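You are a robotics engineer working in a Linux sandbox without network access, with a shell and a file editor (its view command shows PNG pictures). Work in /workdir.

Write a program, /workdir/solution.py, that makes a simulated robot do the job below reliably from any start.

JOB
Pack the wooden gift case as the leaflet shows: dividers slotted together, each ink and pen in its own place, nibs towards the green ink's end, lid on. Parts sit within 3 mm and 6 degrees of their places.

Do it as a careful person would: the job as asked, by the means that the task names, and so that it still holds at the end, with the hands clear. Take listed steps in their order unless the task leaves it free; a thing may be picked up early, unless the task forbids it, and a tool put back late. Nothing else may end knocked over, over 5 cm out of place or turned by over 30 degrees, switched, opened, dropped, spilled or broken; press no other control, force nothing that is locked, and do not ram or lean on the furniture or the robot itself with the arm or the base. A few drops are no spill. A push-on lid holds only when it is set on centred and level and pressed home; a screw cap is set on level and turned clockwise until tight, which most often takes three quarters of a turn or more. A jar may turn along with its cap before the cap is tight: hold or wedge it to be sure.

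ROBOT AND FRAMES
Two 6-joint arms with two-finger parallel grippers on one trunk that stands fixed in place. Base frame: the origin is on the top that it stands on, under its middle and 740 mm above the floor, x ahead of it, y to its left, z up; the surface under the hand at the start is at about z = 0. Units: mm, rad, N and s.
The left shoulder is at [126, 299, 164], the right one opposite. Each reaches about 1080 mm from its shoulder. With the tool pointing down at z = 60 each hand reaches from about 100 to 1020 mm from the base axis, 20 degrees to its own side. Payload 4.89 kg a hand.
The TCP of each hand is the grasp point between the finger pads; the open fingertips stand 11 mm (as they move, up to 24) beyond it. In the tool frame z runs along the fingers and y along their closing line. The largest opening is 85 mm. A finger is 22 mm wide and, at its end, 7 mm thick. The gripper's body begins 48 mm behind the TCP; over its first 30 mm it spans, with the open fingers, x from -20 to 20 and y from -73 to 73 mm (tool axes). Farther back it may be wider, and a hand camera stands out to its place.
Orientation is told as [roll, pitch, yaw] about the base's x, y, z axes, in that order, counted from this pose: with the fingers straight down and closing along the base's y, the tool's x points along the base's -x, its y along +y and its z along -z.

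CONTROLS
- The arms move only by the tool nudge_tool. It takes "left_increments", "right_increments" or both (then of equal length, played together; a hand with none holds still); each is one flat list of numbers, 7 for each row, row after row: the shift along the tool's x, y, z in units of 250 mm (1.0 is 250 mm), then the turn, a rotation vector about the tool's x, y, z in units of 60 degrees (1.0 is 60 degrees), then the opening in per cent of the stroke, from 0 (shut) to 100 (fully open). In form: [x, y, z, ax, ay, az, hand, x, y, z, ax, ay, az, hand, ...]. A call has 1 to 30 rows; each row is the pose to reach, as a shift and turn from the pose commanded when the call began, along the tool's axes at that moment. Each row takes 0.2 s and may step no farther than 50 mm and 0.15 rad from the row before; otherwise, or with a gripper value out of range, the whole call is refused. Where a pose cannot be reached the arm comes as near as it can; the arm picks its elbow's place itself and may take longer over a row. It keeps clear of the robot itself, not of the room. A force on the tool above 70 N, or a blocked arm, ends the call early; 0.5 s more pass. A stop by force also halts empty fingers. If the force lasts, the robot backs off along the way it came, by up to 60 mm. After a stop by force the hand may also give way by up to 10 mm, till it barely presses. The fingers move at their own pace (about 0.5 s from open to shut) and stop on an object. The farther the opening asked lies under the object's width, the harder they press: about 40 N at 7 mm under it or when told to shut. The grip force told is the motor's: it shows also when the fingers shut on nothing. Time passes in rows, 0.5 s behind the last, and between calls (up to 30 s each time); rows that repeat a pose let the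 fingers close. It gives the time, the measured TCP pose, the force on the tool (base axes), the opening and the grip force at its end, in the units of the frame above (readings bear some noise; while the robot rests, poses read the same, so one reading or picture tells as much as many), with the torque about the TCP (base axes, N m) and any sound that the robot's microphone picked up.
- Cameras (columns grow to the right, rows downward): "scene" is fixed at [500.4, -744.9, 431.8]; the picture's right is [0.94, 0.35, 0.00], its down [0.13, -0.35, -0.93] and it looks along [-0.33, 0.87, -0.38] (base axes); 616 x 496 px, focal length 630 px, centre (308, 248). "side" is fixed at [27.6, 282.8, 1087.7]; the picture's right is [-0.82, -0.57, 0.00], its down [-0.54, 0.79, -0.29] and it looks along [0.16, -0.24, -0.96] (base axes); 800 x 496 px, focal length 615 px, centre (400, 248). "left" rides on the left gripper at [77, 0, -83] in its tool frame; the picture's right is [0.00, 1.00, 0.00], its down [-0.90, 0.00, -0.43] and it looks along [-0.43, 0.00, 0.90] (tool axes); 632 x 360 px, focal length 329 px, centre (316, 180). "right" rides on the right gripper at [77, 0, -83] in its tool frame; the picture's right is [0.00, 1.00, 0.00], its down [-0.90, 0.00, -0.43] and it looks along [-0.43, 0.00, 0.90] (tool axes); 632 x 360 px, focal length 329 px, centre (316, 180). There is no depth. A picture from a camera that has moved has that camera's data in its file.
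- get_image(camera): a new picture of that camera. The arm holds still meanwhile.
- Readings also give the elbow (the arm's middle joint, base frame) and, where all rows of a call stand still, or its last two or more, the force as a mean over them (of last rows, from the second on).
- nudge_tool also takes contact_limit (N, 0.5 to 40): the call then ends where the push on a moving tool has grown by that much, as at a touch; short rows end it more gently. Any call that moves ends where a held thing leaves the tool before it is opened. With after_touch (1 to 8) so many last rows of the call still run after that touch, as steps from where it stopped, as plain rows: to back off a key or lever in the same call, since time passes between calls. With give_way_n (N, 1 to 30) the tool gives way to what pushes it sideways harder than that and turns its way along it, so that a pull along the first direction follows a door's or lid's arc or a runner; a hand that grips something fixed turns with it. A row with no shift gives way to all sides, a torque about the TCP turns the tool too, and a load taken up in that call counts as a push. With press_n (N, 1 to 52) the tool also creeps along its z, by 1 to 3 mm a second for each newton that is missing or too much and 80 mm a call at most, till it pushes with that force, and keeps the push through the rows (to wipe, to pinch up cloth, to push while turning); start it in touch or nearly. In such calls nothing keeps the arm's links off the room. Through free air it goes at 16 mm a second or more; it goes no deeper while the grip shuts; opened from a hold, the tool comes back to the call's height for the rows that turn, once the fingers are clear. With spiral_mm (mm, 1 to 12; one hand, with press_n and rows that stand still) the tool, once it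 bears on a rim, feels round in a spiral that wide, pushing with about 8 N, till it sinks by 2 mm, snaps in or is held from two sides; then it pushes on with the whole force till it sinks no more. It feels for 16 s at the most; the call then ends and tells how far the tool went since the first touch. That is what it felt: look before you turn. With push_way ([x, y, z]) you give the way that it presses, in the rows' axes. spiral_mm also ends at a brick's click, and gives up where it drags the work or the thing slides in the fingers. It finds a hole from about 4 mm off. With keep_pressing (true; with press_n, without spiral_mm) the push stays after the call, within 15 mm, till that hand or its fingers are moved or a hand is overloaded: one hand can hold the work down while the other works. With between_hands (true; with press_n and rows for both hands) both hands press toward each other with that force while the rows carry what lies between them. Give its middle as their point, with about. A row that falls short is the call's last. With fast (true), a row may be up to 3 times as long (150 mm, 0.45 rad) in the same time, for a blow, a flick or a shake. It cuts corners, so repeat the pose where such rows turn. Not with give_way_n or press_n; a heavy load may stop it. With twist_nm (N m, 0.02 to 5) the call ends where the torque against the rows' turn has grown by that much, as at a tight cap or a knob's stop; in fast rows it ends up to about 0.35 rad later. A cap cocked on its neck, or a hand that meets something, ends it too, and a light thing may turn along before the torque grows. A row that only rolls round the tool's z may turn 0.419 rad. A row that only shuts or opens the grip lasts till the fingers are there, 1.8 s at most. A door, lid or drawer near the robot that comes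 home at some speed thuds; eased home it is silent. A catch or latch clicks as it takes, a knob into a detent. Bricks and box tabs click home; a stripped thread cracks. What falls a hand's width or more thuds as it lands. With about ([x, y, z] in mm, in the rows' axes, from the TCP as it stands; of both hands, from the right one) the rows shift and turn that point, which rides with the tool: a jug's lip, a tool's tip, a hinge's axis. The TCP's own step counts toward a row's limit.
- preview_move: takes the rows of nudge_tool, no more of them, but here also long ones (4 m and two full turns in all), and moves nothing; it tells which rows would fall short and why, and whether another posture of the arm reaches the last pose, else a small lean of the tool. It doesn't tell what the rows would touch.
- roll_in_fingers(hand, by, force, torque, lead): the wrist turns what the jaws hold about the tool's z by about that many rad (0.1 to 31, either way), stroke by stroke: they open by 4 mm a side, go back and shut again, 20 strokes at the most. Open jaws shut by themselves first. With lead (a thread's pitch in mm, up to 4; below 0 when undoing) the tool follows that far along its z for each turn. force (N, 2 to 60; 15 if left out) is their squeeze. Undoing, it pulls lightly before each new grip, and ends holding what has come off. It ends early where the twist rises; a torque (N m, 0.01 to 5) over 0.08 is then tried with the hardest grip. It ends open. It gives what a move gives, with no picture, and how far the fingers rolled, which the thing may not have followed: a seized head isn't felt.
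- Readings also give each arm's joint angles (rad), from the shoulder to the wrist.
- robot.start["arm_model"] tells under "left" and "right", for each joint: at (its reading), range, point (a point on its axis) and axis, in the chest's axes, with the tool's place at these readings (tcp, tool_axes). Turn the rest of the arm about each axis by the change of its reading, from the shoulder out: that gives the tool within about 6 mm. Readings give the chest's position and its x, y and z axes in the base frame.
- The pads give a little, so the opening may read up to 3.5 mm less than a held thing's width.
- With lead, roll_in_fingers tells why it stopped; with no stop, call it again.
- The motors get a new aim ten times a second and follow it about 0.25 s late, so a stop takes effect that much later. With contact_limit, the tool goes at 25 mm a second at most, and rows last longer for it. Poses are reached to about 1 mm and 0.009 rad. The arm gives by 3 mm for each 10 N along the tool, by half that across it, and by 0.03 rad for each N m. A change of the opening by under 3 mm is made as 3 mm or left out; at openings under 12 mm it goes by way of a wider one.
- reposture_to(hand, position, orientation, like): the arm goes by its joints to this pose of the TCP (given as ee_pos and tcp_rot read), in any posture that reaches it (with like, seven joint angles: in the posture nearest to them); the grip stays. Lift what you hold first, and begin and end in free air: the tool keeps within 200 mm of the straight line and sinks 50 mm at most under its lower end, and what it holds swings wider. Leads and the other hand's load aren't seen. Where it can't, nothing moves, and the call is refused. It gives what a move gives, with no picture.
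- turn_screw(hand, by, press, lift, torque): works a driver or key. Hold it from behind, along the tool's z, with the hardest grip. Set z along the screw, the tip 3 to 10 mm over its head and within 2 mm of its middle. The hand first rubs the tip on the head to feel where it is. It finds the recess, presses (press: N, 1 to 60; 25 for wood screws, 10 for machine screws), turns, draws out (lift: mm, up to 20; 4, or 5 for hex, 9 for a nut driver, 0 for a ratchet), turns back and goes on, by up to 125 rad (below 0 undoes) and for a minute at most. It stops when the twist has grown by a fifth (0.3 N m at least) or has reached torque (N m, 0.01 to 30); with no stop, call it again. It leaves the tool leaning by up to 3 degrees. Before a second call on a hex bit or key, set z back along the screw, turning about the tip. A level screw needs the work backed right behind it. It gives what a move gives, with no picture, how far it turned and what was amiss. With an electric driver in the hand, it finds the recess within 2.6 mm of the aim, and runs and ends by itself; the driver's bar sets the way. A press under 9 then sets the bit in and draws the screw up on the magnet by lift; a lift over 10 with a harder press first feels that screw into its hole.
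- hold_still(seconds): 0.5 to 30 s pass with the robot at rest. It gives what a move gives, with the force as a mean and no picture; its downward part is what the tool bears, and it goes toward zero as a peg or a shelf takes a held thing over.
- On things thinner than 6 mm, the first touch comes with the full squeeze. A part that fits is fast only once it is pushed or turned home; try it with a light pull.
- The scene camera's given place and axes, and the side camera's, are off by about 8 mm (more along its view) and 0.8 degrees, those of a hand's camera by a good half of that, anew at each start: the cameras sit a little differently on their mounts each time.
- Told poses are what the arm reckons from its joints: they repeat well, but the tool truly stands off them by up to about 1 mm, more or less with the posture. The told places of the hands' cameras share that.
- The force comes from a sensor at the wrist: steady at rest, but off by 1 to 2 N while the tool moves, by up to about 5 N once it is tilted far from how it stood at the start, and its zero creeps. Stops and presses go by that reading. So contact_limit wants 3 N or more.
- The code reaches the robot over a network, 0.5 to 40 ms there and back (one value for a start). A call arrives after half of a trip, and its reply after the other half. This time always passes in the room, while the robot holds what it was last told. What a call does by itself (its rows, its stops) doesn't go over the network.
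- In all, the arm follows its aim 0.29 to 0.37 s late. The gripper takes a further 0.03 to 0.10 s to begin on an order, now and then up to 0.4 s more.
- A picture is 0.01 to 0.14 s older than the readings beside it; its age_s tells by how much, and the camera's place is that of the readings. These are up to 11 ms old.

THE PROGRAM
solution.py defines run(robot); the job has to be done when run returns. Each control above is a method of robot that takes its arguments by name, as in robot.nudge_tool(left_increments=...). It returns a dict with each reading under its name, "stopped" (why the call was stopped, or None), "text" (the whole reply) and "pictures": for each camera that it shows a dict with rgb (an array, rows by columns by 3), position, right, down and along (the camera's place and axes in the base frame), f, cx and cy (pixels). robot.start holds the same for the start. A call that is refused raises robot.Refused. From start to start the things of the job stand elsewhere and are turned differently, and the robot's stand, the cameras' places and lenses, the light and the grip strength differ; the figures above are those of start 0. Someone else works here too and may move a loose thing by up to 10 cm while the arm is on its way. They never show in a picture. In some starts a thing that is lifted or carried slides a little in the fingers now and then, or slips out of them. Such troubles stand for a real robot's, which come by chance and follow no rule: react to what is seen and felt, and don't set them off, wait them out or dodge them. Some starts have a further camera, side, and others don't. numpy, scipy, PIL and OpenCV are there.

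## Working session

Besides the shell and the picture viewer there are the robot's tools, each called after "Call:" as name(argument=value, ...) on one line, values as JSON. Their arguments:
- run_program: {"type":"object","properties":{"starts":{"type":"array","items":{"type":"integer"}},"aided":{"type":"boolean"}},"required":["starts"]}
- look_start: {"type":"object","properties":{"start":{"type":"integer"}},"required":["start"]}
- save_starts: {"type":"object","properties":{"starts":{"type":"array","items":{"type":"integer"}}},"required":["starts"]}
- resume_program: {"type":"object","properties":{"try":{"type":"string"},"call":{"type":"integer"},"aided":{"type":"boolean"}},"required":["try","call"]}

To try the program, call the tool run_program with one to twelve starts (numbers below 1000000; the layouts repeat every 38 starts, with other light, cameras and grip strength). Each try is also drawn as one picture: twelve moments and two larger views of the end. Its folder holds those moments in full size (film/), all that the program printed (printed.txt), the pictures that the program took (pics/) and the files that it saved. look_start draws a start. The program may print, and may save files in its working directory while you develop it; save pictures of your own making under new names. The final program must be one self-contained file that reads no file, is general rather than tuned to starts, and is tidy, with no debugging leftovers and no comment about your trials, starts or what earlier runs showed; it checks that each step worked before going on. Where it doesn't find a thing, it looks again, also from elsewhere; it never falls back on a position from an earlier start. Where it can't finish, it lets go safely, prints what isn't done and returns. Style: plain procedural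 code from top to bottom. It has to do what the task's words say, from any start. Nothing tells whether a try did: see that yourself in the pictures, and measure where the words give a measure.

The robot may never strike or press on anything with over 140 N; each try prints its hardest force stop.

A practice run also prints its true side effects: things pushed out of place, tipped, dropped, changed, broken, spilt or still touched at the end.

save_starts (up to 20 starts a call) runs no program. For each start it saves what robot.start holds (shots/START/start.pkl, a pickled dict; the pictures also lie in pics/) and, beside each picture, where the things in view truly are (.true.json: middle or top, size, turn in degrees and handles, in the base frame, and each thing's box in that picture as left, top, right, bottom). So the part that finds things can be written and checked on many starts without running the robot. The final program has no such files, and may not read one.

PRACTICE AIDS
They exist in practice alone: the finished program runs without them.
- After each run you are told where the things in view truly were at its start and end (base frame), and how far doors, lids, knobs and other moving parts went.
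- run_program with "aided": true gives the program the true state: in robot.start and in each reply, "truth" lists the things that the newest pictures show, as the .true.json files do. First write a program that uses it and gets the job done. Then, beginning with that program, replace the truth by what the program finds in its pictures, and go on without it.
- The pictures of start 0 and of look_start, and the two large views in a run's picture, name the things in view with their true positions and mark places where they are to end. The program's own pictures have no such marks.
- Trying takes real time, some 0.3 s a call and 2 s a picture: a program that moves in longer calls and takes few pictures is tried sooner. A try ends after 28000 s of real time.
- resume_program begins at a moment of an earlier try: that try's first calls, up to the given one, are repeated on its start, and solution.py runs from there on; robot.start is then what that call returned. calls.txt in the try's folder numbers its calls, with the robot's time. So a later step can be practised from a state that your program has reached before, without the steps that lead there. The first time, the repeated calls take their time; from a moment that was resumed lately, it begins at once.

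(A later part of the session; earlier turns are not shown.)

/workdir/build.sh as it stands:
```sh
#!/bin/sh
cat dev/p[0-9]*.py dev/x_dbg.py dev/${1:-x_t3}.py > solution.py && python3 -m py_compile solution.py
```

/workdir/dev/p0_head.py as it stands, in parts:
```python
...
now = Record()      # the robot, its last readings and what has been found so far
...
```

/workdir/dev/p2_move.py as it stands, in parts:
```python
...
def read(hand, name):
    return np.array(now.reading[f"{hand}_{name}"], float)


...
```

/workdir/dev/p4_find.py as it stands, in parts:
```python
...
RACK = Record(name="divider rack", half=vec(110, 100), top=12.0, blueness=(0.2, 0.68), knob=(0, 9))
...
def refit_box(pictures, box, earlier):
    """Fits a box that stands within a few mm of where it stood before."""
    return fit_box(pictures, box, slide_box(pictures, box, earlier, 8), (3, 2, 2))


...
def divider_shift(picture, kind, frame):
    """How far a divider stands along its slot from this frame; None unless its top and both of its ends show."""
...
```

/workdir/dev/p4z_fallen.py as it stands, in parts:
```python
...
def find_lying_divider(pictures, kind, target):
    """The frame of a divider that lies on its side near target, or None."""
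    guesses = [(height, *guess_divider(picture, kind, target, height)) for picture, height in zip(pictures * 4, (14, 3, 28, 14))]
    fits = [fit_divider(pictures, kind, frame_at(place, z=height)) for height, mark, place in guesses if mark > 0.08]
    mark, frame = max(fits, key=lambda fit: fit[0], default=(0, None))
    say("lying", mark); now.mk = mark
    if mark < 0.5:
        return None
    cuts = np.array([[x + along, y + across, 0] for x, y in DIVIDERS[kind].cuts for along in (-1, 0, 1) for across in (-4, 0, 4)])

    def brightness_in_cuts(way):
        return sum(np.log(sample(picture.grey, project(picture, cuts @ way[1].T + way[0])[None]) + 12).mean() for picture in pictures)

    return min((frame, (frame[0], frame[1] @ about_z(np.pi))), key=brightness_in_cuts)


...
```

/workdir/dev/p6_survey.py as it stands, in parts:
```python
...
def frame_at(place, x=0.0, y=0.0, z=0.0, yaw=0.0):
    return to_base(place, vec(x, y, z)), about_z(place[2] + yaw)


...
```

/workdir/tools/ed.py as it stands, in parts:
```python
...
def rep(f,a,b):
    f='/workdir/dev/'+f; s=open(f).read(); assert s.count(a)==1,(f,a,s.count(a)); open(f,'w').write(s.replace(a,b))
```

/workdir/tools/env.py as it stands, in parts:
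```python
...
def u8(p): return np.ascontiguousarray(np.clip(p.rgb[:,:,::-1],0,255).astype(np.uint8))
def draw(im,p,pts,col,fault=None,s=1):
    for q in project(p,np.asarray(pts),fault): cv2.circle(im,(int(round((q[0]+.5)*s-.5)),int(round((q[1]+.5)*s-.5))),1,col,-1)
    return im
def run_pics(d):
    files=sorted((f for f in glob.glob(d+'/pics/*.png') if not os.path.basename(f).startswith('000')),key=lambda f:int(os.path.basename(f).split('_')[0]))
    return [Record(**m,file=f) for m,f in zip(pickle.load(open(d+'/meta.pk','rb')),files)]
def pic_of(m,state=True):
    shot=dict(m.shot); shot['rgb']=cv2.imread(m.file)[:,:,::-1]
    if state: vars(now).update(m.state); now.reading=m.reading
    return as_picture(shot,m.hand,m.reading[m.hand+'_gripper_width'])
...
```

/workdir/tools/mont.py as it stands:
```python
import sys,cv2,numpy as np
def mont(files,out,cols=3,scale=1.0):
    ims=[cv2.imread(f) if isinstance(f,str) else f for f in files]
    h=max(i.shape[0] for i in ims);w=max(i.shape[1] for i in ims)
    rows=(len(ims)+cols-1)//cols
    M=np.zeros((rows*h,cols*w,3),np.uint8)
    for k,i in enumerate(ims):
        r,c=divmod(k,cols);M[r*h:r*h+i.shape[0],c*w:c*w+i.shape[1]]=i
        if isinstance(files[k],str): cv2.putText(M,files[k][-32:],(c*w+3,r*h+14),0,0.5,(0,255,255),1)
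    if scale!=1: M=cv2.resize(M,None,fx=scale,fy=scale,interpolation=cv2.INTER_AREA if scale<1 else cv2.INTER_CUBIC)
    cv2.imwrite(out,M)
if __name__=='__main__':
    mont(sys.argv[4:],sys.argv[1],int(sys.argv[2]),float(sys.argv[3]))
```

```bash
cd /workdir && cat dev/p7_task.py dev/p8_fallen.py dev/p9_run.py
```

```text
# ---------------------------------------------------------------- handling

SHELF = 34.5            # the top of the dividers in the case
CASE_FLOOR, KNOB_TOP = 5.5, 52.0
PEN_HEIGHT, PEN_OPENING, PEN_MARK, PEN_ROWS = 30.2, 12.4, 0.06, (12.5, -12.5)
SPINS = np.radians(np.arange(0, 360, 20))
BOTTLE_BALLS = balls(vec(0, 0, -35), vec(0, 0, -20), 19, 2)
LID_BALLS = np.vstack([balls(vec(-80, -68, -35) * [side, side, 1], vec(80 * way, -68 * way, -35), 18, 7)
                       for side in (-1, 1) for way in (-1, 1)])
LEANS = (0, 0.15, -0.15, 0.3, -0.3, 0.45, -0.45, 0.6, -0.6)


def shifted(frame, along=0.0, across=0.0, up=0.0):
    return frame[0] + frame[1] @ vec(along, across, up), frame[1]


def hover(hand, pose, opening):
    rise(hand)
    now.opening[hand] = opening
    travel(hand, *raised(pose, HOVER))


def pick_up(plan, frame, width, shape):
    """Grips the item that has this frame and lifts it. Gives its frame as the hand sees it."""
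    hand, pose = plan.hand, tool_for(plan.held, frame)
    go(hand, *raised(pose, 20))
    if feel_way(hand, [pose], 4, 6) > 2:
        raise Trouble("the fingers met something on their way down")
    if abs(set_jaws(hand, 0) - width) > 3.5:
        set_jaws(hand, width + 16)
        raise Trouble("the fingers did not get hold of it")
    held = held_as(hand, frame)[0] * [1, 0, 1], plan.held[1]
    now.load[hand], now.taken_from = moved_balls(shape, held), now.aim[hand]
    glide(hand, line(pose, raised(pose, 12), 4) + line(raised(pose, 12), raised(pose, HOVER), 22))
    return held


def let_go(hand, opening):
    now.load[hand] = None
    set_jaws(hand, opening)
    pose = now.aim[hand]
    glide(hand, line(pose, raised(pose, 24), 8) + line(raised(pose, 24), raised(pose, HOVER)))


def check_case(hand, hide):
    """Measures the case anew from where the hand is, or from higher up if too little of it shows from there."""
    fit = refit_box([hide(take_picture(hand))], CASE, now.case)
    say("case", to_local(now.case, np.append(fit.place[:2], 0))[:2], 1000 * (fit.place[2] - now.case[2]), fit.share, fit.cover)
    if fit.share > 0.7 and fit.cover > 0.2:
        now.case = fit.place
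    else:
        now.case, _ = look_for(hand, CASE, now.case, hide)


def bring_over(hand, held, seat, low, high, height=HOVER):
    """Carries the load, a block from low to high, over its seat and measures the case from there."""
    travel(hand, *raised(tool_for(held, seat()), height))
    check_case(hand, lambda picture: without(picture, low, high, frame_of(hand, held)))
    pose = raised(tool_for(held, seat()), height)
    if np.linalg.norm(pose[0] - now.aim[hand][0]) > 6:
        travel(hand, *pose)
    return tool_for(held, seat())


def level_on_liner(hand, held, seat, across):
    """Sets a divider down on one side of the liner. That levels it and tells how deep it hangs in the fingers."""
    middle = (seat[0] - np.append(now.case[:2], 0)) @ seat[1][:, 1]
    poses = [tool_for(held, shifted(seat, 0, side * across - middle, LINER_TOP + DIVIDER_HEIGHT - SHELF)) for side in (-1, 1)]
    pose = max(poses, key=lambda pose: min(clearance(hand, *pose, idle_balls(hand)), 10) - np.linalg.norm(pose[0] - seat[0]) / 50)
    travel(hand, *raised(pose, 30))
    short = feel_way(hand, [raised(pose, -6)], 2.5, 8) - 6
    held = held_as(hand, raised(frame_of(hand, held), -short))[0], held[1]
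    go(hand, *raised(now.aim[hand], 20), step=7)
    say("touch", short)
    if short < -4:
        raise Trouble("the divider did not touch the liner")
    return held


def slide_in(hand, held, seat, half):
    """Lowers a divider into its grooves, dips its near end and draws that against the wall, so that the far end clears."""
    corner = vec(-half, 0, -DIVIDER_HEIGHT)

    def pose(inward, height, tilt):
        axes = seat[1] @ turned([0, -tilt, 0])
        return tool_for(held, (seat[0] + seat[1] @ (corner + [inward, 0, height]) - axes @ corner, axes))

    go(hand, *pose(1.2, 34, 0))
    if feel_way(hand, [pose(1.2, 26.5, 0), pose(1.4, 20, 0.036)], 1.3, 10) < 2:
        feel_way(hand, [pose(-2.4, 20, 0.036)], 0.8, 4)
        wall = (tool_pose(hand)[0] - pose(0, 20, 0.036)[0]) @ seat[1][:, 0] - 0.3
        say("wall", wall)
        feel_way(hand, [pose(wall, 15, 0.036), pose(wall, 10, 0), pose(wall, -2.5, 0)], 1.3, 12)
    return frame_of(hand, held)[0][2] - seat[0][2]


def racked_divider(kind, slot):
    """The frame of the divider that stands in this slot of the rack, or None."""
    hand = best_viewer(frame_at(now.rack, 0, slot)[0], 240)
    now.opening[hand] = 85
    now.rack, picture = look_for(hand, RACK, now.rack, spot=slot, slant=0.08)
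    shift = divider_shift(picture, kind, frame_at(now.rack, 0, slot, RACKED_TOP))
    say("end", shift)
    return None if shift is None else frame_at(now.rack, shift, slot, RACKED_TOP)


def set_divider(kind, number, x, y, yaw, again):
    half, slot = DIVIDERS[kind].half, now.slots[kind][number]
    source = racked_divider(kind, slot)
    if source is None and again:
        rerack_divider(kind, slot)
        source = racked_divider(kind, slot)
    if source is None:
        raise Trouble("it does not stand in its slot of the rack")
    sources = [source, (source[0], source[1] @ about_z(np.pi))]
    plan = plan_move([(10 * abs(lean), grip(72 - half, -9, -19, lean)) for lean in LEANS], sources,
                     [frame_at(now.case, x, y, SHELF, yaw + turn) for turn in (0, np.pi)])
    hand, source = plan.hand, sources[plan.source]
    say(kind, slot, hand, plan.heading, plan.cost, tool_angles(tool_for(plan.held, source)[1])[1])
    hover(hand, tool_for(plan.held, source), 26)
    held = pick_up(plan, source, 4, divider_balls(half))

    def seat():
        return frame_at(now.case, x, y, SHELF, yaw + np.pi * plan.goal)

    block = vec(-half - 5, -4, -DIVIDER_HEIGHT), vec(half + 5, 4, 2)
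    bring_over(hand, held, seat, *block)
    for allowance in (0, -2, 2):        # the divider may have slid along the fingers
        held = level_on_liner(hand, held, seat(), DIVIDERS[kind].liner)
        bring_over(hand, held, seat, *block, height=48)
        short = slide_in(hand, held, shifted(seat(), allowance), half)
        say("short", short)
        if short < 2:
            return let_go(hand, 16)
        go(hand, *raised(now.aim[hand], 60), step=6)
    raise Trouble("it does not go down into its grooves")


def divider_balls(half):
    return balls(vec(-half + 10, 0, -15), vec(half - 10, 0, -15), 12, 9)


def pen_views(hand, frame):
    """Two pictures of a pen that has about this frame, with its length across them."""
    across = np.arctan2(frame[1][1, 1], frame[1][0, 1])
    yaws = across + vec(0, np.pi, 0.4, -0.4, np.pi + 0.4, np.pi - 0.4)
    pictures = [look_at(hand, frame[0], distance, slant, sorted(yaws, key=lambda yaw: np.cos(yaw - tool_angles(now.aim[hand][1])[0]) < 0))
                for distance, slant in ((185, 0.05), (205, 0.3))]
    if not any(pictures):
        raise Trouble("the pen cannot be looked at")
    return [picture for picture in pictures if picture is not None]


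def pen_seat(y):
    return frame_at(now.case, -0.5, y, PEN_HEIGHT)


def straighten_pen(hand, held, found, seat):
    """Pinches a pen in the case with the very fingertips, which clear the dividers, and slides it to its place."""
    feel_way(hand, [tool_for(held, found)], 1.5, 4)
    set_jaws(hand, 0)
    position, axes = tool_for(held, seat)
    go(hand, vec(position[0], position[1], now.aim[hand][0][2]), axes, step=1.5)
    let_go(hand, PEN_OPENING)


def check_pens(places):
    """Measures the pens in the case and moves those that have rolled or slid to the middle of their notches."""
    for _ in range(4):
        hand = best_viewer(pen_seat(0)[0], 170)
        now.opening[hand] = 85
        pictures = pen_views(hand, pen_seat(0))
        fit = refit_box(pictures, CASE, now.case)
        if fit.share < 0.65:
            now.case, _ = look_for(hand, CASE, now.case)
            continue
        now.case = fit.place
        found = {y: find_pen(pictures, np.append(pen_seat(y)[0][:2], now.case[2]), PEN_HEIGHT, vec(10, 5),
                             np.radians(np.arange(-4, 4.1, 0.5))) for y in places}
        say("pens", [(round(float(mark), 3), to_local(now.case, np.append(place[:2], 0))[:2].round(1).tolist()) for mark, place in found.values()], [to_local(now.case, np.array(k["centre"])).round(1).tolist() for k in now.robot.last if "gift pen" in k["name"]])
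        if min(mark for mark, _ in found.values()) < PEN_MARK:
            raise Trouble("a pen is not seen in its notches")
        off = [y for y, (_, place) in found.items() if np.hypot(*(place - pen_seat(y)[0])[:2]) > 1.5]
        if not off:
            return
        for y in off:
            frame = np.append(found[y][1][:2], PEN_HEIGHT), pen_seat(y)[1]
            along = -22 - to_local(now.case, frame[0])[0] / 2
            plan = plan_move([(10 * abs(lean), grip(along, 0, -2, lean, yaw)) for lean in LEANS[:3] for yaw in (0, np.pi)],
                             [frame], [pen_seat(y)])
            hover(plan.hand, tool_for(plan.held, frame), PEN_OPENING)
            go(plan.hand, *raised(tool_for(plan.held, frame), 14))
            straighten_pen(plan.hand, plan.held, frame, pen_seat(y))
    raise Trouble("a pen does not stay in the middle of its notches")


def carry_pen(source, y):
    grips = [(10 * abs(lean) + cost, grip(along, 0, -13, lean, yaw)) for lean in LEANS[:3] for yaw in (0, np.pi)
             for cost, along in ((0, -17), (3, 15.5)) if abs(to_local(now.rest, shifted(source, along)[0])[0]) < 29]
    inward = y - 1.8 * np.sign(y)       # there the fingers can open beside the long divider
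    plan = plan_move(grips, [source], [pen_seat(y)])
    hand = plan.hand
    hover(hand, tool_for(plan.held, source), 24)
    held = pick_up(plan, source, 7, balls(vec(-75, 0, 0), vec(75, 0, 0), 6, 12))
    pose = bring_over(hand, held, lambda: pen_seat(inward), vec(-84, -8, -15), vec(84, 8, 7))
    go(hand, *raised(pose, 22))
    short = feel_way(hand, [raised(pose, -2.5)], 1.2, 3.5) - 2.5
    say("short", short, read(hand, "gripper_width"))
    now.load[hand] = None
    set_jaws(hand, PEN_OPENING)
    held = held[0] - 11 * held[1][:, 2], held[1]
    go(hand, *raised(tool_for(held, pen_seat(inward)), 1.5), step=4)
    straighten_pen(hand, held, pen_seat(inward), pen_seat(y))


def set_pen(number, again):
    """The pens are of clear glass and look alike, so they are told by their order on the rest."""
    hand = best_viewer(np.append(now.rest[:2], 23), 170, ["left"])
    if again:
        now.rest, _ = look_for(hand, REST, now.rest)
    middle = frame_at(now.rest, 0, (22, -22)[number], 23)
    now.opening[hand] = 85
    pictures = pen_views(hand, middle)
    marks = [find_pen(pictures, vec(*middle[0][:2], now.rest[2] + turn), 23, vec(45, 16), np.radians(np.arange(-12, 12.1, 0.5)))
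             for turn in (0, np.pi)]
    mark, place = max(marks, key=lambda found: found[0])
    say("pen", marks[0][0], marks[1][0], place)
    if mark > PEN_MARK:
        carry_pen(frame_at(place, z=23), PEN_ROWS[number])
    check_pens(PEN_ROWS[:number + 1])


def stands_in_case(picture, x, y):
    seat = to_base(now.case, vec(x, y, CASE_FLOOR + CAP_TOP))
    cap = fit_cap(picture, seat, 5)
    say("cap", None if cap is None else to_local(now.case, cap.middle) - [x, y, 0])
    return cap is not None and np.linalg.norm(cap.middle - seat) < 3


def find_ink(ink):
    """Looks for a bottle round where it was last seen or held, and then all over the table."""
    for spot in [place * [1, 1, 0] for place in (now.lost_at, now.inks.get(ink)) if place is not None]:
        picture = look_at(best_viewer(spot, 300), spot, 300)
        if picture is not None and (ink in note_inks([picture]) or stand_up_ink(ink, [picture])):
            return
    for shift in ((0, 0), (70, 60)):
        for hand in HANDS[::-1]:
            pictures = look_round(hand, shift)
            if ink in note_inks(pictures) or stand_up_ink(ink, pictures):
                return
    raise Trouble("it was not found")


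def set_ink(ink, x, y, again):
    if again:
        now.case, picture = look_for(best_viewer(frame_at(now.case)[0], 240), CASE, now.case)
        if stands_in_case(picture, x, y):
            return
    if again or ink not in now.inks:
        find_ink(ink)
    others = np.array([NOTHING[0, :3]] + [place for name, place in now.inks.items() if name != ink])
    sources = [(now.inks[ink], about_z(spin)) for spin in SPINS]
    spaces = [cdist([shifted(frame, 0, side)[0] for side in (-29, 29)], others).min() for frame in sources]
    sources = [frame for frame, space in zip(sources, spaces) if space >= min(24, max(spaces))]
    grips = [(10 * abs(lean), grip(0, -6, -14, lean)) for lean in LEANS]
    plan = plan_move(grips, sources, [frame_at(now.case, x, y, CASE_FLOOR + CAP_TOP, spin) for spin in SPINS])
    hand, source = plan.hand, sources[plan.source]
    say(ink, hand, plan.heading, plan.cost, tool_angles(plan.held[1].T)[1])
    hover(hand, tool_for(plan.held, source), 44)
    for height in (HOVER, 22):
        go(hand, *raised(tool_for(plan.held, source), height))
        if ink not in note_inks([take_picture(hand)]) or np.linalg.norm(now.inks[ink] - source[0]) > 12:
            raise Trouble("it is not where it was seen before")
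        source = now.inks[ink], source[1]
    held = pick_up(plan, source, 21.5, BOTTLE_BALLS)
    pose = bring_over(hand, held, lambda: frame_at(now.case, x, y, CASE_FLOOR + CAP_TOP, SPINS[plan.goal]),
                      vec(-22, -22, -64), vec(22, 22, 0))
    go(hand, *raised(pose, 44))
    short = feel_way(hand, [raised(pose, -2.5)], 2.0, 6) - 2.5
    say("short", short)
    if short > 15:
        raise Trouble("it does not go down into its place")
    let_go(hand, 34)
    if not stands_in_case(take_picture(hand), x, y):
        raise Trouble("it is not seen in its place")
    del now.inks[ink]


def knob_frames(place, height):
    return [frame_at(place, z=height + KNOB_TOP, yaw=turn) for turn in (0, np.pi)]


def knob_grips(middle, lowest):
    return [(10 * abs(lean) + abs(wrap(yaw, np.pi / 2)), grip(0, middle, lowest, lean, yaw))
            for lean in LEANS[:5] for yaw in np.radians([0, 45, 90, 135])]


def carry_lid():
    plan = plan_move(knob_grips(-7, -16), knob_frames(now.lid, 0), knob_frames(now.case, CASE.top))
    hand = plan.hand

    def source():
        return knob_frames(now.lid, 0)[plan.source]

    def seat():
        return knob_frames(now.case, CASE.top)[plan.goal]

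    now.opening[hand] = 44
    now.case, _ = look_for(hand, CASE, now.case, yaw=tool_angles(tool_for(plan.held, seat())[1])[0])
    now.lid, _ = look_for(hand, LID, now.lid, yaw=tool_angles(tool_for(plan.held, source())[1])[0])
    say("lid", hand, plan.heading, plan.cost, tool_angles(plan.held[1].T))
    hover(hand, tool_for(plan.held, source()), 44)
    fit = refit_box([take_picture(hand)], LID, now.lid)
    say("lid", fit.place - now.lid, fit.share, fit.cover)
    if fit.share < 0.6 or np.hypot(*(fit.place - now.lid)[:2]) > 2:
        raise Trouble("it is not where it was seen before")
    pose = tool_for(pick_up(plan, source(), 22, LID_BALLS), seat())
    travel(hand, *raised(pose, HOVER - 25))
    go(hand, *raised(pose, 24))
    short = feel_way(hand, [raised(pose, -4)], 1.2, 12) - 4
    say("short", short)
    if not -2.5 < short < 15:
        raise Trouble("it does not come down on the case")
    let_go(hand, 40)


def set_lid(again):
    """Carries the lid to the case unless it lies there already, presses it home and takes it off if it stays high."""
    if not (again and now.lost_at is not None and np.hypot(*(now.lost_at - now.case)[:2]) < 20):
        carry_lid()
    seats = knob_frames(now.case, CASE.top)
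    plan = plan_move(knob_grips(0, 0), seats, seats)
    pose = tool_for(plan.held, seats[plan.source])
    hover(plan.hand, pose, 0)
    go(plan.hand, *raised(pose, 16))
    short = feel_way(plan.hand, [raised(pose, -12)], 1.2, 20) - 12
    say("press", short, read(plan.hand, "force"))
    let_go(plan.hand, 0)
    if short > 1.5:
        plan = plan_move(knob_grips(-7, -14), seats, knob_frames(now.lid, 0))
        hover(plan.hand, tool_for(plan.held, seats[plan.source]), 60)
        now.taken_from = tool_for(pick_up(plan, raised(seats[plan.source], short), 22, LID_BALLS), knob_frames(now.lid, 0)[plan.goal])
    if not -4 < short <= 1.5:
        now.lost_at = None
        raise Trouble("it does not sit level on the case")


def rerack_divider(kind, slot):
    pass


def stand_up_ink(ink, pictures):
    return False


# ---------------------------------------------------------------- the job

TRIES = 5
STEPS = [("finding the things", survey)]
STEPS += [(f"long divider {k + 1}", set_divider, "long", k, 0, y, 0) for k, y in enumerate((32, -32))]
STEPS += [(f"notched divider {k + 1}", set_divider, "notched", k, x, 0, np.pi / 2) for k, x in enumerate((0, 44, -44))]
STEPS += [("blue pen", set_pen, 0), ("red pen", set_pen, 1)]
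STEPS += [(f"{ink} ink", set_ink, ink, (-66, -22, 22, 66)[k % 4], 54 if k < 4 else -54) for k, ink in enumerate(INK_HUES)]
STEPS += [("checking the pens", lambda again: check_pens(PEN_ROWS)), ("lid", set_lid)]


def set_down(hand, height):
    """Lowers the load until it bears, at the most to this height of the tool, and lets go of it."""
    position, axes = now.aim[hand]
    feel_way(hand, [(vec(position[0], position[1], height), axes)], 2, 10)
    let_go(hand, read(hand, "gripper_width") + 14)


def put_back(hand):
    rise(hand, 140)
    travel(hand, *raised(now.taken_from, HOVER))
    go(hand, *raised(now.taken_from, 30))
    set_down(hand, now.taken_from[0][2] - 2)


def free_hands(last_resort):
    """Puts what a hand still holds back where it came from; as a last resort, down where it is."""
    for hand in HANDS:
        if now.load[hand] is not None:
            succeeds("putting it back", put_back, hand)
        if now.load[hand] is not None and last_resort:
            succeeds("setting it down", set_down, hand, TIP_REACH + 5)
    return all(load is None for load in now.load.values())


def succeeds(name, action, *values):
    try:
        action(*values)
        return True
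    except (Trouble, now.robot.Refused) as trouble:
        print(f"{name}: {trouble}")
        say("TROUBLE", name, trouble)
        return False


def carry_out(name, step, *values):
    now.lost_at = None
    for attempt in range(TRIES):
        now.robot.tag = step.__name__; say("STEP", name) if attempt else None
        if free_hands(attempt > 1) and succeeds(name, step, *values, attempt > 0):
            return True
    return False


def run(robot):
    begin(robot)
    left_to_do = list(STEPS)
    while left_to_do and carry_out(*left_to_do[0]):
        left_to_do.pop(0)
    free_hands(True)
    for hand in HANDS:
        succeeds(f"parking the {hand} arm", park, hand)
    print("Not done: " + ", ".join(step[0] for step in left_to_do) if left_to_do else "The case is packed and closed.")
```

```bash
cd /workdir && cat dev/x_dbg.py dev/x_d.py dev/x_t3.py tools/env.py tools/ed.py tools/sumr.sh; ls runs | tail -30
```

```text
import pickle, time, json
def log(*a):
    with open('log.txt','a') as f: print(*a,file=f)
class Spy:
    def __init__(s, robot):
        s.r=robot; s.start=robot.start; s.Refused=robot.Refused; s.n=0; s.meta=[]; s.truth={}; s.tag=''; s.loud=False; s.hold=None; s.count_previews=True; s.pv=0
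        s.note(robot.start)
    def note(s,r):
        t=r.get('truth')
        if t:
            s.last=t['things'] if isinstance(t,dict) else t
    def watch(s,r,h):
        if not r.get('truth'): return
        if r[h+'_gripper_force']<10: s.hold=None; return
        P=np.array(r[h+'_ee_pos']); R=Rotation.from_euler("xyz",r[h+'_tcp_rot']).as_matrix()@FINGERS_DOWN
        c=[k for k in s.last if 'case' not in k['name'] and 'centre' in k and (s.hold is None or k['name']==s.hold[0])]
        if not c: return
        k=min(c,key=lambda k:np.linalg.norm(np.array(k['centre'])-P)); o=(np.array(k['centre'])-P)@R
        if s.hold is None:
            if np.linalg.norm(o)<45: s.hold=(k['name'],o)
        elif np.linalg.norm(o-s.hold[1])>2.0:
            log(f"  SLID #{s.n} {k['name']} {np.round(o-s.hold[1],1)} tilt {k['tilt']} z {P[2]:.0f} w {r[h+'_gripper_width']}"); s.hold=(k['name'],o)
    def __getattr__(s,name):
        def call(**k):
            s.n+=name!='preview_move' or s.count_previews
            r=getattr(s.r,name)(**k); s.note(r)
            if name=='nudge_tool': s.watch(r,'left' if 'left_increments' in k else 'right')
            if name=='nudge_tool' and 'out of reach' in r['text']: log('REACH',s.n,r['text'][r['text'].index('out of reach'):][:200].replace('\n',' '))
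            if name=='preview_move' and (s.pv<1 or 'row ' in r['text'] and 'short' in r['text']): s.pv+=1; log('PREVIEW',s.n,r['text'][:400].replace('\n',' '))
            if name=='get_image':
                import copy
                state={a:copy.deepcopy(b) for a,b in vars(now).items() if a not in('robot','reading','pictures')}
                s.meta.append(dict(n=s.n,hand=k['camera'],tag=s.tag,reading={a:b for a,b in now.reading.items() if a not in('pictures','truth')},
                                   state=state,truth=getattr(s,'last',None),shot={a:b for a,b in r['pictures'][k['camera']].items() if a!='rgb'}))
                pickle.dump(s.meta,open('meta.pk','wb'))
            elif name=='nudge_tool' and (s.loud or r['stopped'] and 'as was asked' not in r['stopped'] or r.get('sound')):
                h='left' if 'left_increments' in k else 'right'
                log(f"  #{s.n} {h[0]} p{np.round(r[h+'_ee_pos'],1)} F{np.round(r[h+'_force'],1)} M{np.round(r[h+'_moment'],2)} w{r[h+'_gripper_width']} g{r[h+'_gripper_force']} {(r['stopped'] or '')[:90]} {r.get('sound') or ''}")
            return r
        return call
def say(*a):
    log(f'[{now.robot.n} {now.reading["clock"]:.0f}s]',*[np.round(x,2) if isinstance(x,(np.ndarray,float)) else x for x in a])
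def snap(hand,tag):
    old=now.robot.tag; now.robot.tag=tag; p=take_picture(hand); now.robot.tag=old; return p
def restore(robot,d,n):
    robot=Spy(robot); m=[m for m in pickle.load(open(f'/workdir/runs/{d}/meta.pk','rb')) if m['n']<=n][-1]
    vars(now).update(m['state']); now.robot=robot; now.reading=m['reading'] if m['n']==n else robot.start; robot.n=n
    if m['n']!=n: now.aim={h:tool_pose(h) for h in HANDS}
    return robot,m
_pick=pick_up
rng=np.random.default_rng()
def pick_up(plan,frame,width,shape):
    held=_pick(plan,frame,width,shape); hand=plan.hand; P,R=now.aim[hand]; now.load[hand]=None
    if now.carry:
        d=unit(np.append(now.case[:2]-P[:2],0)); poses=[(P+d*35*k,R) for k in (1,2,3)]
        rows=as_rows((P,R),poses[:1],0)+as_rows((P,R),poses[1:],width+20); now.reading=now.robot.nudge_tool(**{hand+'_increments':rows}); now.aim[hand]=poses[-1]
    else:
        go(hand,P+np.append(rng.normal(0,1.5,2),-rng.uniform(0,20)),R@turned(rng.normal(0,0.02,3)))
    set_jaws(hand,width+20); now.lost_at=P
    raise Slipped('slipped')
def run(robot):
    robot=Spy(robot); begin(robot); survey()
    jobs=[(set_divider,'long',s,0,y,0) for s,y in zip(now.slots['long'],(32,-32))]
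    jobs+=[(set_divider,'notched',s,x,0,np.pi/2) for s,x in zip(now.slots['notched'],(0,44,-44))]
    near=np.sign(to_local(now.rest,np.append(now.rack[:2],0))[1])
    jobs=[(set_pen,22*near,12.5),(set_pen,-22*near,-12.5)]+jobs
    jobs+=[(set_ink,ink,(-66,-22,22,66)[k%4],54 if k<4 else -54) for k,ink in enumerate(INK_HUES) if k<4]+[(set_lid,)]
        now.carry=job[0] is set_ink and k%2
        try: robot.tag=job[0].__name__; job[0](*job[1:])
        except Slipped:
            hand=now.busy; set_jaws(hand,85); robot.tag=f'dropped {job[0].__name__} {job[1:3]}'; yaw=tool_angles(now.aim[hand][1])[0]
            for turn,sl in ((0,0.05),(1.5,0.4),(-1.5,0.4)): look_at(hand,now.lost_at*[1,1,0]+[0,0,12],260,sl,yaw+turn+ROUND_ABOUT)
            key={set_pen:'pen',set_divider:'divider',set_ink:str(job[1:2])[2:-3]+' ink',set_lid:'lid'}[job[0]]
            c=[t for t in robot.last if key in t['name']]
            if c:
                t=min(c,key=lambda t:np.hypot(*(np.array(t['centre'])-now.lost_at)[:2])-(100 if key=='divider' and t['tilt']>3 else 0))
                say('DROP',t['name'],'carry' if now.carry else '',np.round(np.array(t['centre'])-now.lost_at*[1,1,0]),t['tilt'],t['yaw'],t['foot_top_z'])
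        except Trouble as t: say('TROUBLE',job[0].__name__,t)
_run=run
def run(robot):
    _run(Spy(robot)); say('END')
import sys,pickle,glob,json,os
sys.path.insert(0,'/workdir/tools')
for f in sorted(glob.glob('/workdir/dev/p[0-9]*.py')): exec(compile(open(f).read(),f,'exec'))
now.refused={h:[] for h in HANDS}; now.mount_fault={}; now.tall_things=NOTHING; now.load=dict.fromkeys(HANDS); now.low_things=58; now.bounds=vec(900,1100)
from mont import mont
def load(f,hand=None):
    p,r=pickle.load(open(f,'rb'))[:2]
    if hand is None:
        hand=min(HANDS,key=lambda h:np.linalg.norm(np.array(r[h+'_ee_pos'])-p['position']))
    q=as_picture(p,hand,r[hand+'_gripper_width']); q.reading=r; q.name=os.path.basename(f); return q
def pview(p,o,u,v,ur,vr,s,grid=10,gain=1.0):
    U,V=np.meshgrid(np.arange(ur[0],ur[1],1/s),np.arange(vr[1],vr[0],-1/s))
    X=np.array(o,float)+U[...,None]*np.array(u,float)+V[...,None]*np.array(v,float)
    q=project(p,X).astype(np.float32)
    im=np.clip(cv2.remap(p.rgb[:,:,::-1].copy(),q[...,0],q[...,1],cv2.INTER_CUBIC),0,255)
    im=(255*(im/255.)**(1/gain)).astype(np.uint8)
    if grid:
        ov=im.copy(); T=[]
        for a in np.arange(np.ceil(ur[0]/grid)*grid,ur[1],grid):
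            x=int(round((a-ur[0])*s)); cv2.line(ov,(x,0),(x,im.shape[0]),(0,255,0),1); T.append((f'{a:g}',(x+2,10)))
        for a in np.arange(np.ceil(vr[0]/grid)*grid,vr[1],grid):
            y=int(round((vr[1]-a)*s)); cv2.line(ov,(0,y),(im.shape[1],y),(0,255,0),1); T.append((f'{a:g}',(2,y-2)))
        im=cv2.addWeighted(im,.75,ov,.25,0)
        for t,o in T: cv2.putText(im,t,o,0,.35,(0,255,255),1)
    return im
def u8(p): return np.ascontiguousarray(np.clip(p.rgb[:,:,::-1],0,255).astype(np.uint8))
def draw(im,p,pts,col,fault=None,s=1):
    for q in project(p,np.asarray(pts),fault): cv2.circle(im,(int(round((q[0]+.5)*s-.5)),int(round((q[1]+.5)*s-.5))),1,col,-1)
    return im
def run_pics(d):
    files=sorted((f for f in glob.glob(d+'/pics/*.png') if not os.path.basename(f).startswith('000')),key=lambda f:int(os.path.basename(f).split('_')[0]))
    return [Record(**m,file=f) for m,f in zip(pickle.load(open(d+'/meta.pk','rb')),files)]
def pic_of(m,state=True):
    shot=dict(m.shot); shot['rgb']=cv2.imread(m.file)[:,:,::-1]
    if state: vars(now).update(m.state); now.reading=m.reading
    return as_picture(shot,m.hand,m.reading[m.hand+'_gripper_width'])
def label(im,t): cv2.putText(im,t,(4,14),0,.5,(0,255,255),1); return im
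def say(*a): pass
def drops(kind,runs):
    for d in runs:
        M=[m for m in run_pics(d) if m.tag.startswith('dropped '+kind)]
        for t in dict.fromkeys(m.tag for m in M): yield d,t,[m for m in M if m.tag==t]
DROPRUNS=sorted(glob.glob('/workdir/runs/01[78]_*'))
def sub(f,a,b,new):
    f='/workdir/dev/'+f; s=open(f).read(); i=s.index(a); j=s.index(b,i) if b else len(s); open(f,'w').write(s[:i]+new+s[j:])
def rep(f,a,b):
    f='/workdir/dev/'+f; s=open(f).read(); assert s.count(a)==1,(f,a,s.count(a)); open(f,'w').write(s.replace(a,b))
#!/bin/sh
# usage: sumr.sh RUN [pattern]
for d in $(ls -d runs/$1_start* | sort -V); do echo "== $d"; grep -hE "${2:-TROUBLE|DROP|SLID|REACH|^  #}" $d/log.txt 2>/dev/null | cut -c1-${3:-170}; done
015_start13
015_start14
015_start2
015_start3
015_start6
015_start8
015_start9
016_start11
016_start15
016_start3
016_start6
017_start3
018_start11
018_start15
018_start16
018_start17
018_start6
019_start1
020_start10
020_start8
021_start0
021_start10
021_start11
021_start2
021_start20
021_start24
021_start28
021_start3
021_start33
021_start6
```

```bash
cd /workdir && cp -r dev /tmp/dev_bak5 && python3 - <<'E'
exec(open('tools/ed.py').read())
rep('p7_task.py','if short > 1.5:\n        plan','if short > 2.5:\n        plan')
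rep('p7_task.py','if not -4 < short <= 1.5:','if not -4 < short <= 2.5:')
rep('p4z_fallen.py','if mark < 0.5:','if mark < 0.65:')
E
./build.sh && echo ok
```

```text
ok
```

Call:
run_program(starts=[6,20,33,11], aided=true)

```text
start 6: the program ran to its end; ended at 131 s after 124 calls; force stops 0; side effects: none; picture: runs/022_start6/film.png
truly, at the start (base frame, mm): wooden gift case middle [126.0, 176.0, 18.0], turned -74.0 degrees; long divider middle [365.0, 400.0, 19.0], turned -90.0 degrees; long divider middle [405.0, 400.0, 19.0], turned -90.0 degrees; notched divider middle [245.0, 400.0, 19.0], turned -90.0 degrees; notched divider middle [285.0, 400.0, 19.0], turned -90.0 degrees; notched divider middle [325.0, 400.0, 19.0], turned -90.0 degrees; small red ink bottle middle [279.0, 195.0, 26.0], turned 137.0 degrees; small orange ink bottle middle [108.0, -250.0, 26.0], turned 17.0 degrees; small yellow ink bottle middle [412.0, 199.0, 26.0], turned 130.0 degrees; small green ink bottle middle [285.0, 56.0, 26.0], turned 140.0 degrees; small teal ink bottle middle [174.0, -166.0, 26.0], turned 102.0 degrees; small blue ink bottle middle [209.0, -10.0, 26.0], turned 9.0 degrees; small purple ink bottle middle [296.0, -132.0, 26.0], turned -86.0 degrees; small pink ink bottle middle [316.0, -11.0, 26.0], turned 155.0 degrees; blue gift pen middle [468.0, 440.0, 23.0], turned -90.0 degrees; red gift pen middle [512.0, 439.0, 23.0], turned -77.0 degrees
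truly, at the end (base frame, mm): wooden gift case middle [126.0, 176.0, 18.0], turned -74.0 degrees; long divider middle [365.0, 400.0, 19.0], turned -90.0 degrees; long divider middle [405.0, 400.0, 19.0], turned -90.0 degrees; notched divider middle [245.0, 400.0, 19.0], turned -90.0 degrees; notched divider middle [285.0, 400.0, 19.0], turned -90.0 degrees; notched divider middle [325.0, 400.0, 19.0], turned -90.0 degrees; small red ink bottle middle [279.0, 195.0, 26.0], turned 137.0 degrees; small orange ink bottle middle [108.0, -250.0, 26.0], turned 17.0 degrees; small yellow ink bottle middle [412.0, 199.0, 26.0], turned 130.0 degrees; small green ink bottle middle [285.0, 56.0, 26.0], turned 140.0 degrees; small teal ink bottle middle [174.0, -166.0, 26.0], turned 102.0 degrees; small blue ink bottle middle [209.0, -10.0, 26.0], turned 9.0 degrees; small purple ink bottle middle [296.0, -132.0, 26.0], turned -86.0 degrees; small pink ink bottle middle [316.0, -11.0, 26.0], turned 155.0 degrees; blue gift pen middle [468.0, 440.0, 23.0], turned -90.0 degrees; red gift pen middle [512.0, 439.0, 23.0], turned -77.0 degrees
long divider 1: it does not stand in its slot of the rack
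long divider 1: it does not stand in its slot of the rack
long divider 1: it does not stand in its slot of the rack
long divider 1: it does not stand in its slot of the rack
long divider 1: it does not stand in its slot of the rack
Not done: long divider 1, long divider 2, notched divider 1, notched divider 2, notched divider 3, blue pen, red pen, red ink, orange ink, yellow ink, green ink, teal ink, blue ink, purple ink, pink ink, checking the pens, lid

start 20: the program ran to its end; ended at 126 s after 122 calls; force stops 0; side effects: none; picture: runs/022_start20/film.png
truly, at the start (base frame, mm): wooden gift case middle [164.0, 150.0, 18.0], turned 113.0 degrees; long divider middle [365.0, 400.0, 19.0], turned -90.0 degrees; long divider middle [405.0, 400.0, 19.0], turned -90.0 degrees; notched divider middle [245.0, 400.0, 19.0], turned -90.0 degrees; notched divider middle [285.0, 400.0, 19.0], turned -90.0 degrees; notched divider middle [325.0, 400.0, 19.0], turned -90.0 degrees; small red ink bottle middle [332.0, 33.0, 26.0], turned 51.0 degrees; small orange ink bottle middle [257.0, -145.0, 26.0], turned -17.0 degrees; small yellow ink bottle middle [259.0, -308.0, 26.0], turned -65.0 degrees; small green ink bottle middle [112.0, -23.0, 26.0], turned -167.0 degrees; small teal ink bottle middle [181.0, -225.0, 26.0], turned 46.0 degrees; small blue ink bottle middle [308.0, -246.0, 26.0], turned -98.0 degrees; small purple ink bottle middle [384.0, 198.0, 26.0], turned -125.0 degrees; small pink ink bottle middle [107.0, -120.0, 26.0], turned 179.0 degrees; blue gift pen middle [468.0, 440.0, 23.0], turned -90.0 degrees; red gift pen middle [512.0, 440.0, 23.0], turned -90.0 degrees
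truly, at the end (base frame, mm): wooden gift case middle [164.0, 150.0, 18.0], turned 113.0 degrees; long divider middle [365.0, 400.0, 19.0], turned -90.0 degrees; long divider middle [405.0, 400.0, 19.0], turned -90.0 degrees; notched divider middle [245.0, 400.0, 19.0], turned -90.0 degrees; notched divider middle [285.0, 400.0, 19.0], turned -90.0 degrees; notched divider middle [325.0, 400.0, 19.0], turned -90.0 degrees; small red ink bottle middle [332.0, 33.0, 26.0], turned 51.0 degrees; small orange ink bottle middle [257.0, -145.0, 26.0], turned -17.0 degrees; small yellow ink bottle middle [259.0, -308.0, 26.0], turned -65.0 degrees; small green ink bottle middle [112.0, -23.0, 26.0], turned -167.0 degrees; small teal ink bottle middle [181.0, -225.0, 26.0], turned 46.0 degrees; small blue ink bottle middle [308.0, -246.0, 26.0], turned -98.0 degrees; small purple ink bottle middle [384.0, 198.0, 26.0], turned -125.0 degrees; small pink ink bottle middle [107.0, -120.0, 26.0], turned 179.0 degrees; blue gift pen middle [468.0, 440.0, 23.0], turned -90.0 degrees; red gift pen middle [512.0, 440.0, 23.0], turned -90.0 degrees
long divider 1: it does not stand in its slot of the rack
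long divider 1: it does not stand in its slot of the rack
long divider 1: it does not stand in its slot of the rack
long divider 1: it does not stand in its slot of the rack
long divider 1: it does not stand in its slot of the rack
Not done: long divider 1, long divider 2, notched divider 1, notched divider 2, notched divider 3, blue pen, red pen, red ink, orange ink, yellow ink, green ink, teal ink, blue ink, purple ink, pink ink, checking the pens, lid

start 33: the program ran to its end; ended at 118 s after 122 calls; force stops 0; side effects: none; picture: runs/022_start33/film.png
truly, at the start (base frame, mm): wooden gift case middle [197.0, 107.0, 18.0], turned -3.0 degrees; long divider middle [315.0, 350.0, 19.0], turned -90.0 degrees; long divider middle [355.0, 350.0, 19.0], turned -90.0 degrees; notched divider middle [195.0, 350.0, 19.0], turned -90.0 degrees; notched divider middle [235.0, 350.0, 19.0], turned -90.0 degrees; notched divider middle [275.0, 350.0, 19.0], turned -90.0 degrees; small red ink bottle middle [113.0, -201.0, 26.0], turned -84.0 degrees; small orange ink bottle middle [190.0, -131.0, 26.0], turned 78.0 degrees; small yellow ink bottle middle [263.0, -69.0, 26.0], turned 144.0 degrees; small green ink bottle middle [251.0, -262.0, 26.0], turned -60.0 degrees; small teal ink bottle middle [193.0, -384.0, 26.0], turned -35.0 degrees; small blue ink bottle middle [405.0, 0.0, 26.0], turned 120.0 degrees; small purple ink bottle middle [329.0, -25.0, 26.0], turned 180.0 degrees; small pink ink bottle middle [401.0, -77.0, 26.0], turned -130.0 degrees; blue gift pen middle [418.0, 390.0, 23.0], turned -90.0 degrees; red gift pen middle [461.0, 408.0, 23.0], turned -98.0 degrees
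truly, at the end (base frame, mm): wooden gift case middle [197.0, 107.0, 18.0], turned -3.0 degrees; long divider middle [315.0, 350.0, 19.0], turned -90.0 degrees; long divider middle [355.0, 350.0, 19.0], turned -90.0 degrees; notched divider middle [195.0, 350.0, 19.0], turned -90.0 degrees; notched divider middle [235.0, 350.0, 19.0], turned -90.0 degrees; notched divider middle [275.0, 350.0, 19.0], turned -90.0 degrees; small red ink bottle middle [113.0, -201.0, 26.0], turned -84.0 degrees; small orange ink bottle middle [190.0, -131.0, 26.0], turned 78.0 degrees; small yellow ink bottle middle [263.0, -69.0, 26.0], turned 144.0 degrees; small green ink bottle middle [251.0, -262.0, 26.0], turned -60.0 degrees; small teal ink bottle middle [193.0, -384.0, 26.0], turned -35.0 degrees; small blue ink bottle middle [405.0, 0.0, 26.0], turned 120.0 degrees; small purple ink bottle middle [329.0, -25.0, 26.0], turned 180.0 degrees; small pink ink bottle middle [401.0, -77.0, 26.0], turned -130.0 degrees; blue gift pen middle [418.0, 390.0, 23.0], turned -90.0 degrees; red gift pen middle [461.0, 408.0, 23.0], turned -98.0 degrees
long divider 1: it does not stand in its slot of the rack
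long divider 1: it does not stand in its slot of the rack
long divider 1: it does not stand in its slot of the rack
long divider 1: it does not stand in its slot of the rack
long divider 1: it does not stand in its slot of the rack
Not done: long divider 1, long divider 2, notched divider 1, notched divider 2, notched divider 3, blue pen, red pen, red ink, orange ink, yellow ink, green ink, teal ink, blue ink, purple ink, pink ink, checking the pens, lid

start 11: the program ran to its end; ended at 120 s after 120 calls; force stops 0; side effects: none; picture: runs/022_start11/film.png
truly, at the start (base frame, mm): wooden gift case middle [329.0, -15.0, 18.0], turned -165.0 degrees; long divider middle [365.0, 200.0, 19.0], turned -90.0 degrees; long divider middle [405.0, 200.0, 19.0], turned -90.0 degrees; notched divider middle [245.0, 200.0, 19.0], turned -90.0 degrees; notched divider middle [285.0, 200.0, 19.0], turned -90.0 degrees; notched divider middle [325.0, 200.0, 19.0], turned -90.0 degrees; small red ink bottle middle [188.0, -175.0, 26.0], turned 16.0 degrees; small orange ink bottle middle [280.0, -177.0, 26.0], turned -110.0 degrees; small yellow ink bottle middle [482.0, -100.0, 26.0], turned 99.0 degrees; small green ink bottle middle [347.0, -214.0, 26.0], turned 91.0 degrees; small teal ink bottle middle [440.0, -287.0, 26.0], turned 59.0 degrees; small blue ink bottle middle [306.0, -463.0, 26.0], turned 98.0 degrees; small purple ink bottle middle [122.0, 2.0, 26.0], turned 83.0 degrees; small pink ink bottle middle [131.0, -288.0, 26.0], turned 160.0 degrees; blue gift pen middle [466.0, 255.0, 23.0], turned -92.0 degrees; red gift pen middle [512.0, 240.0, 23.0], turned -90.0 degrees
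truly, at the end (base frame, mm): wooden gift case middle [329.0, -15.0, 18.0], turned -165.0 degrees; long divider middle [365.0, 200.0, 19.0], turned -90.0 degrees; long divider middle [405.0, 200.0, 19.0], turned -90.0 degrees; notched divider middle [245.0, 200.0, 19.0], turned -90.0 degrees; notched divider middle [285.0, 200.0, 19.0], turned -90.0 degrees; notched divider middle [325.0, 200.0, 19.0], turned -90.0 degrees; small red ink bottle middle [188.0, -175.0, 26.0], turned 16.0 degrees; small orange ink bottle middle [280.0, -177.0, 26.0], turned -110.0 degrees; small yellow ink bottle middle [482.0, -100.0, 26.0], turned 99.0 degrees; small green ink bottle middle [347.0, -214.0, 26.0], turned 91.0 degrees; small teal ink bottle middle [440.0, -287.0, 26.0], turned 59.0 degrees; small blue ink bottle middle [306.0, -463.0, 26.0], turned 98.0 degrees; small purple ink bottle middle [122.0, 2.0, 26.0], turned 83.0 degrees; small pink ink bottle middle [131.0, -288.0, 26.0], turned 160.0 degrees; blue gift pen middle [466.0, 255.0, 23.0], turned -92.0 degrees; red gift pen middle [512.0, 240.0, 23.0], turned -90.0 degrees
long divider 1: it does not stand in its slot of the rack
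long divider 1: it does not stand in its slot of the rack
long divider 1: it does not stand in its slot of the rack
long divider 1: it does not stand in its slot of the rack
long divider 1: it does not stand in its slot of the rack
Not done: long divider 1, long divider 2, notched divider 1, notched divider 2, notched divider 3, blue pen, red pen, red ink, orange ink, yellow ink, green ink, teal ink, blue ink, purple ink, pink ink, checking the pens, lid
```

```bash
cd /workdir && for s in 6 33 11; do echo == $s; grep -E "ends|end " runs/022_start$s/log.txt | head -6; done; python3 - <<'E'
exec(open('tools/env.py').read())
M=run_pics('runs/022_start11')
m=[m for m in M if m.tag=='set_divider'][0]
p=pic_of(m); print(now.slots, now.rack)
im=u8(p)
for s in now.slots['long']:
    f=frame_at(now.rack,0,s,33); draw(im,p,[f[0]+a*f[1][:,0] for a in (-89.5,-45,0,45,89.5)],(0,0,255))
cv2.imwrite('/tmp/a.png',cv2.resize(im,None,fx=2,fy=2))
E
```

```text
== 6
[98 116s] ends 0.0 0.566046
[98 116s] end None
[101 118s] ends 0.0 0.56277347
[101 118s] end None
[104 119s] ends 0.0 0.5775595
[104 119s] end None
== 33
[96 105s] ends 0.0 0.668504
[96 105s] end None
[99 106s] ends 0.0 0.66935897
[99 106s] end None
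[102 108s] ends 0.0 0.67037416
[102 108s] end None
== 11
[94 105s] ends 0.0 0.7383282
[94 105s] end None
[97 106s] ends 0.0 0.7107518
[97 106s] end None
[100 108s] ends 0.0 0.7435148
[100 108s] end None
{'long': [-80, -40], 'notched': [0, 40, 80]} [325.54459503 200.04444446   1.57182233]
```

View /tmp/a.png

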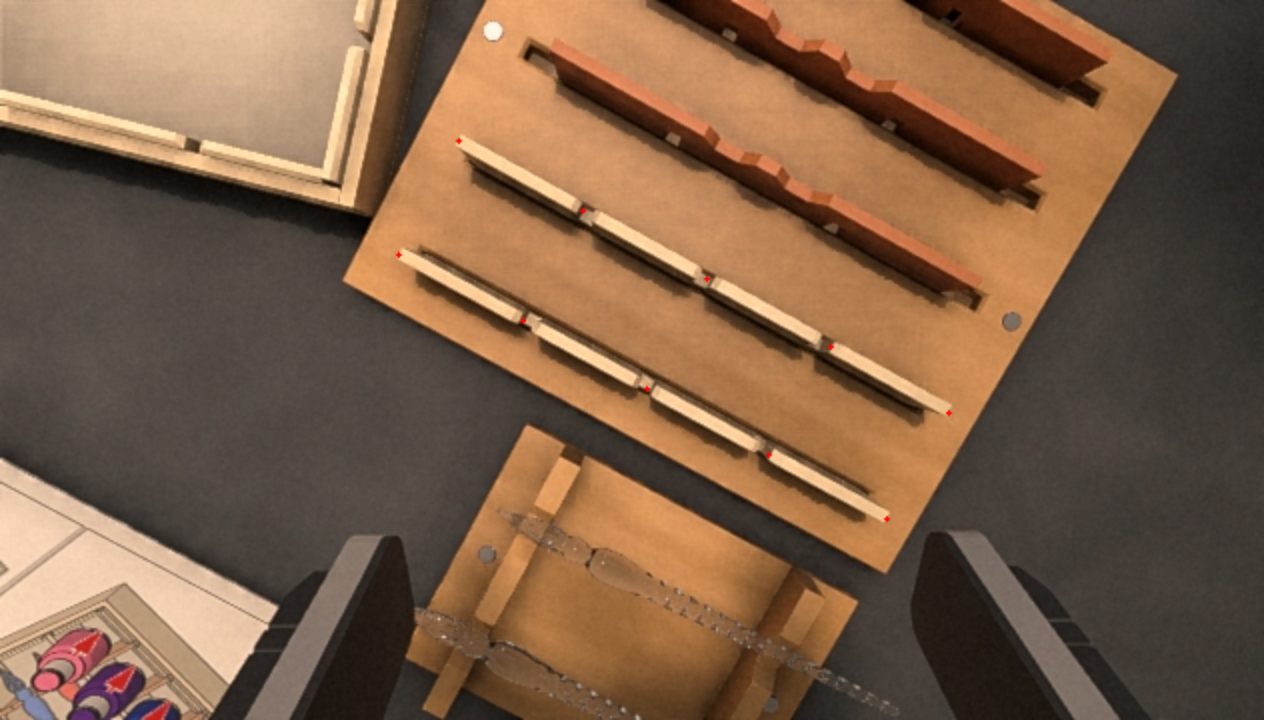

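```bash
cd /workdir && python3 - <<'E'
exec(open('tools/env.py').read())
M=run_pics('runs/022_start11')
ms=[m for m in M if m.tag=='set_divider']
print(len(ms), len(M))
for m in ms[:2]:
    p=pic_of(m)
    for s in (-80,-40):
        print(divider_shift(p,'long',frame_at(now.rack,0,s,33)),now.mk,now.so)
    fit=refit_box([p],RACK,now.rack); print(fit.place,now.rack,fit.share)
    print(divider_shift(p,'long',frame_at(fit.place,0,-80,33)),now.mk,now.so)
E
cat runs/022_start11/log.txt | head -20
```

```text
9 36
None 0.0 0.7207377
-0.29999999999999766 0.46354848 0.65623975
[325.02724592 199.61488004   1.5720685 ] [325.54459503 200.04444446   1.57182233] 1.0
None 0.0 0.7383282
None 0.0 0.6944611
0.400000000000003 0.49184325 0.63183856
[325.32316492 199.93012575   1.57185129] [325.02724592 199.61488004   1.5720685 ] 1.0
None 0.0 0.7107518
PREVIEW 2 every row is in reach
[91 103s] [1.21 1.15 0.82 0.83 0.84]
[94 105s] ends 0.0 0.7383282
[94 105s] end None
[94 105s] TROUBLE long divider 1 it does not stand in its slot of the rack
[94 105s] STEP long divider 1
[97 106s] ends 0.0 0.7107518
[97 106s] end None
[100 108s] ends 0.0 0.7435148
[100 108s] end None
[100 108s] TROUBLE long divider 1 it does not stand in its slot of the rack
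[100 108s] STEP long divider 1
[103 109s] ends 0.0 0.70716786
[103 109s] end None
[106 111s] ends 0.0 0.7488172
[106 111s] end None
[106 111s] TROUBLE long divider 1 it does not stand in its slot of the rack
[106 111s] STEP long divider 1
[109 112s] ends 0.0 0.72955036
[109 112s] end None
```

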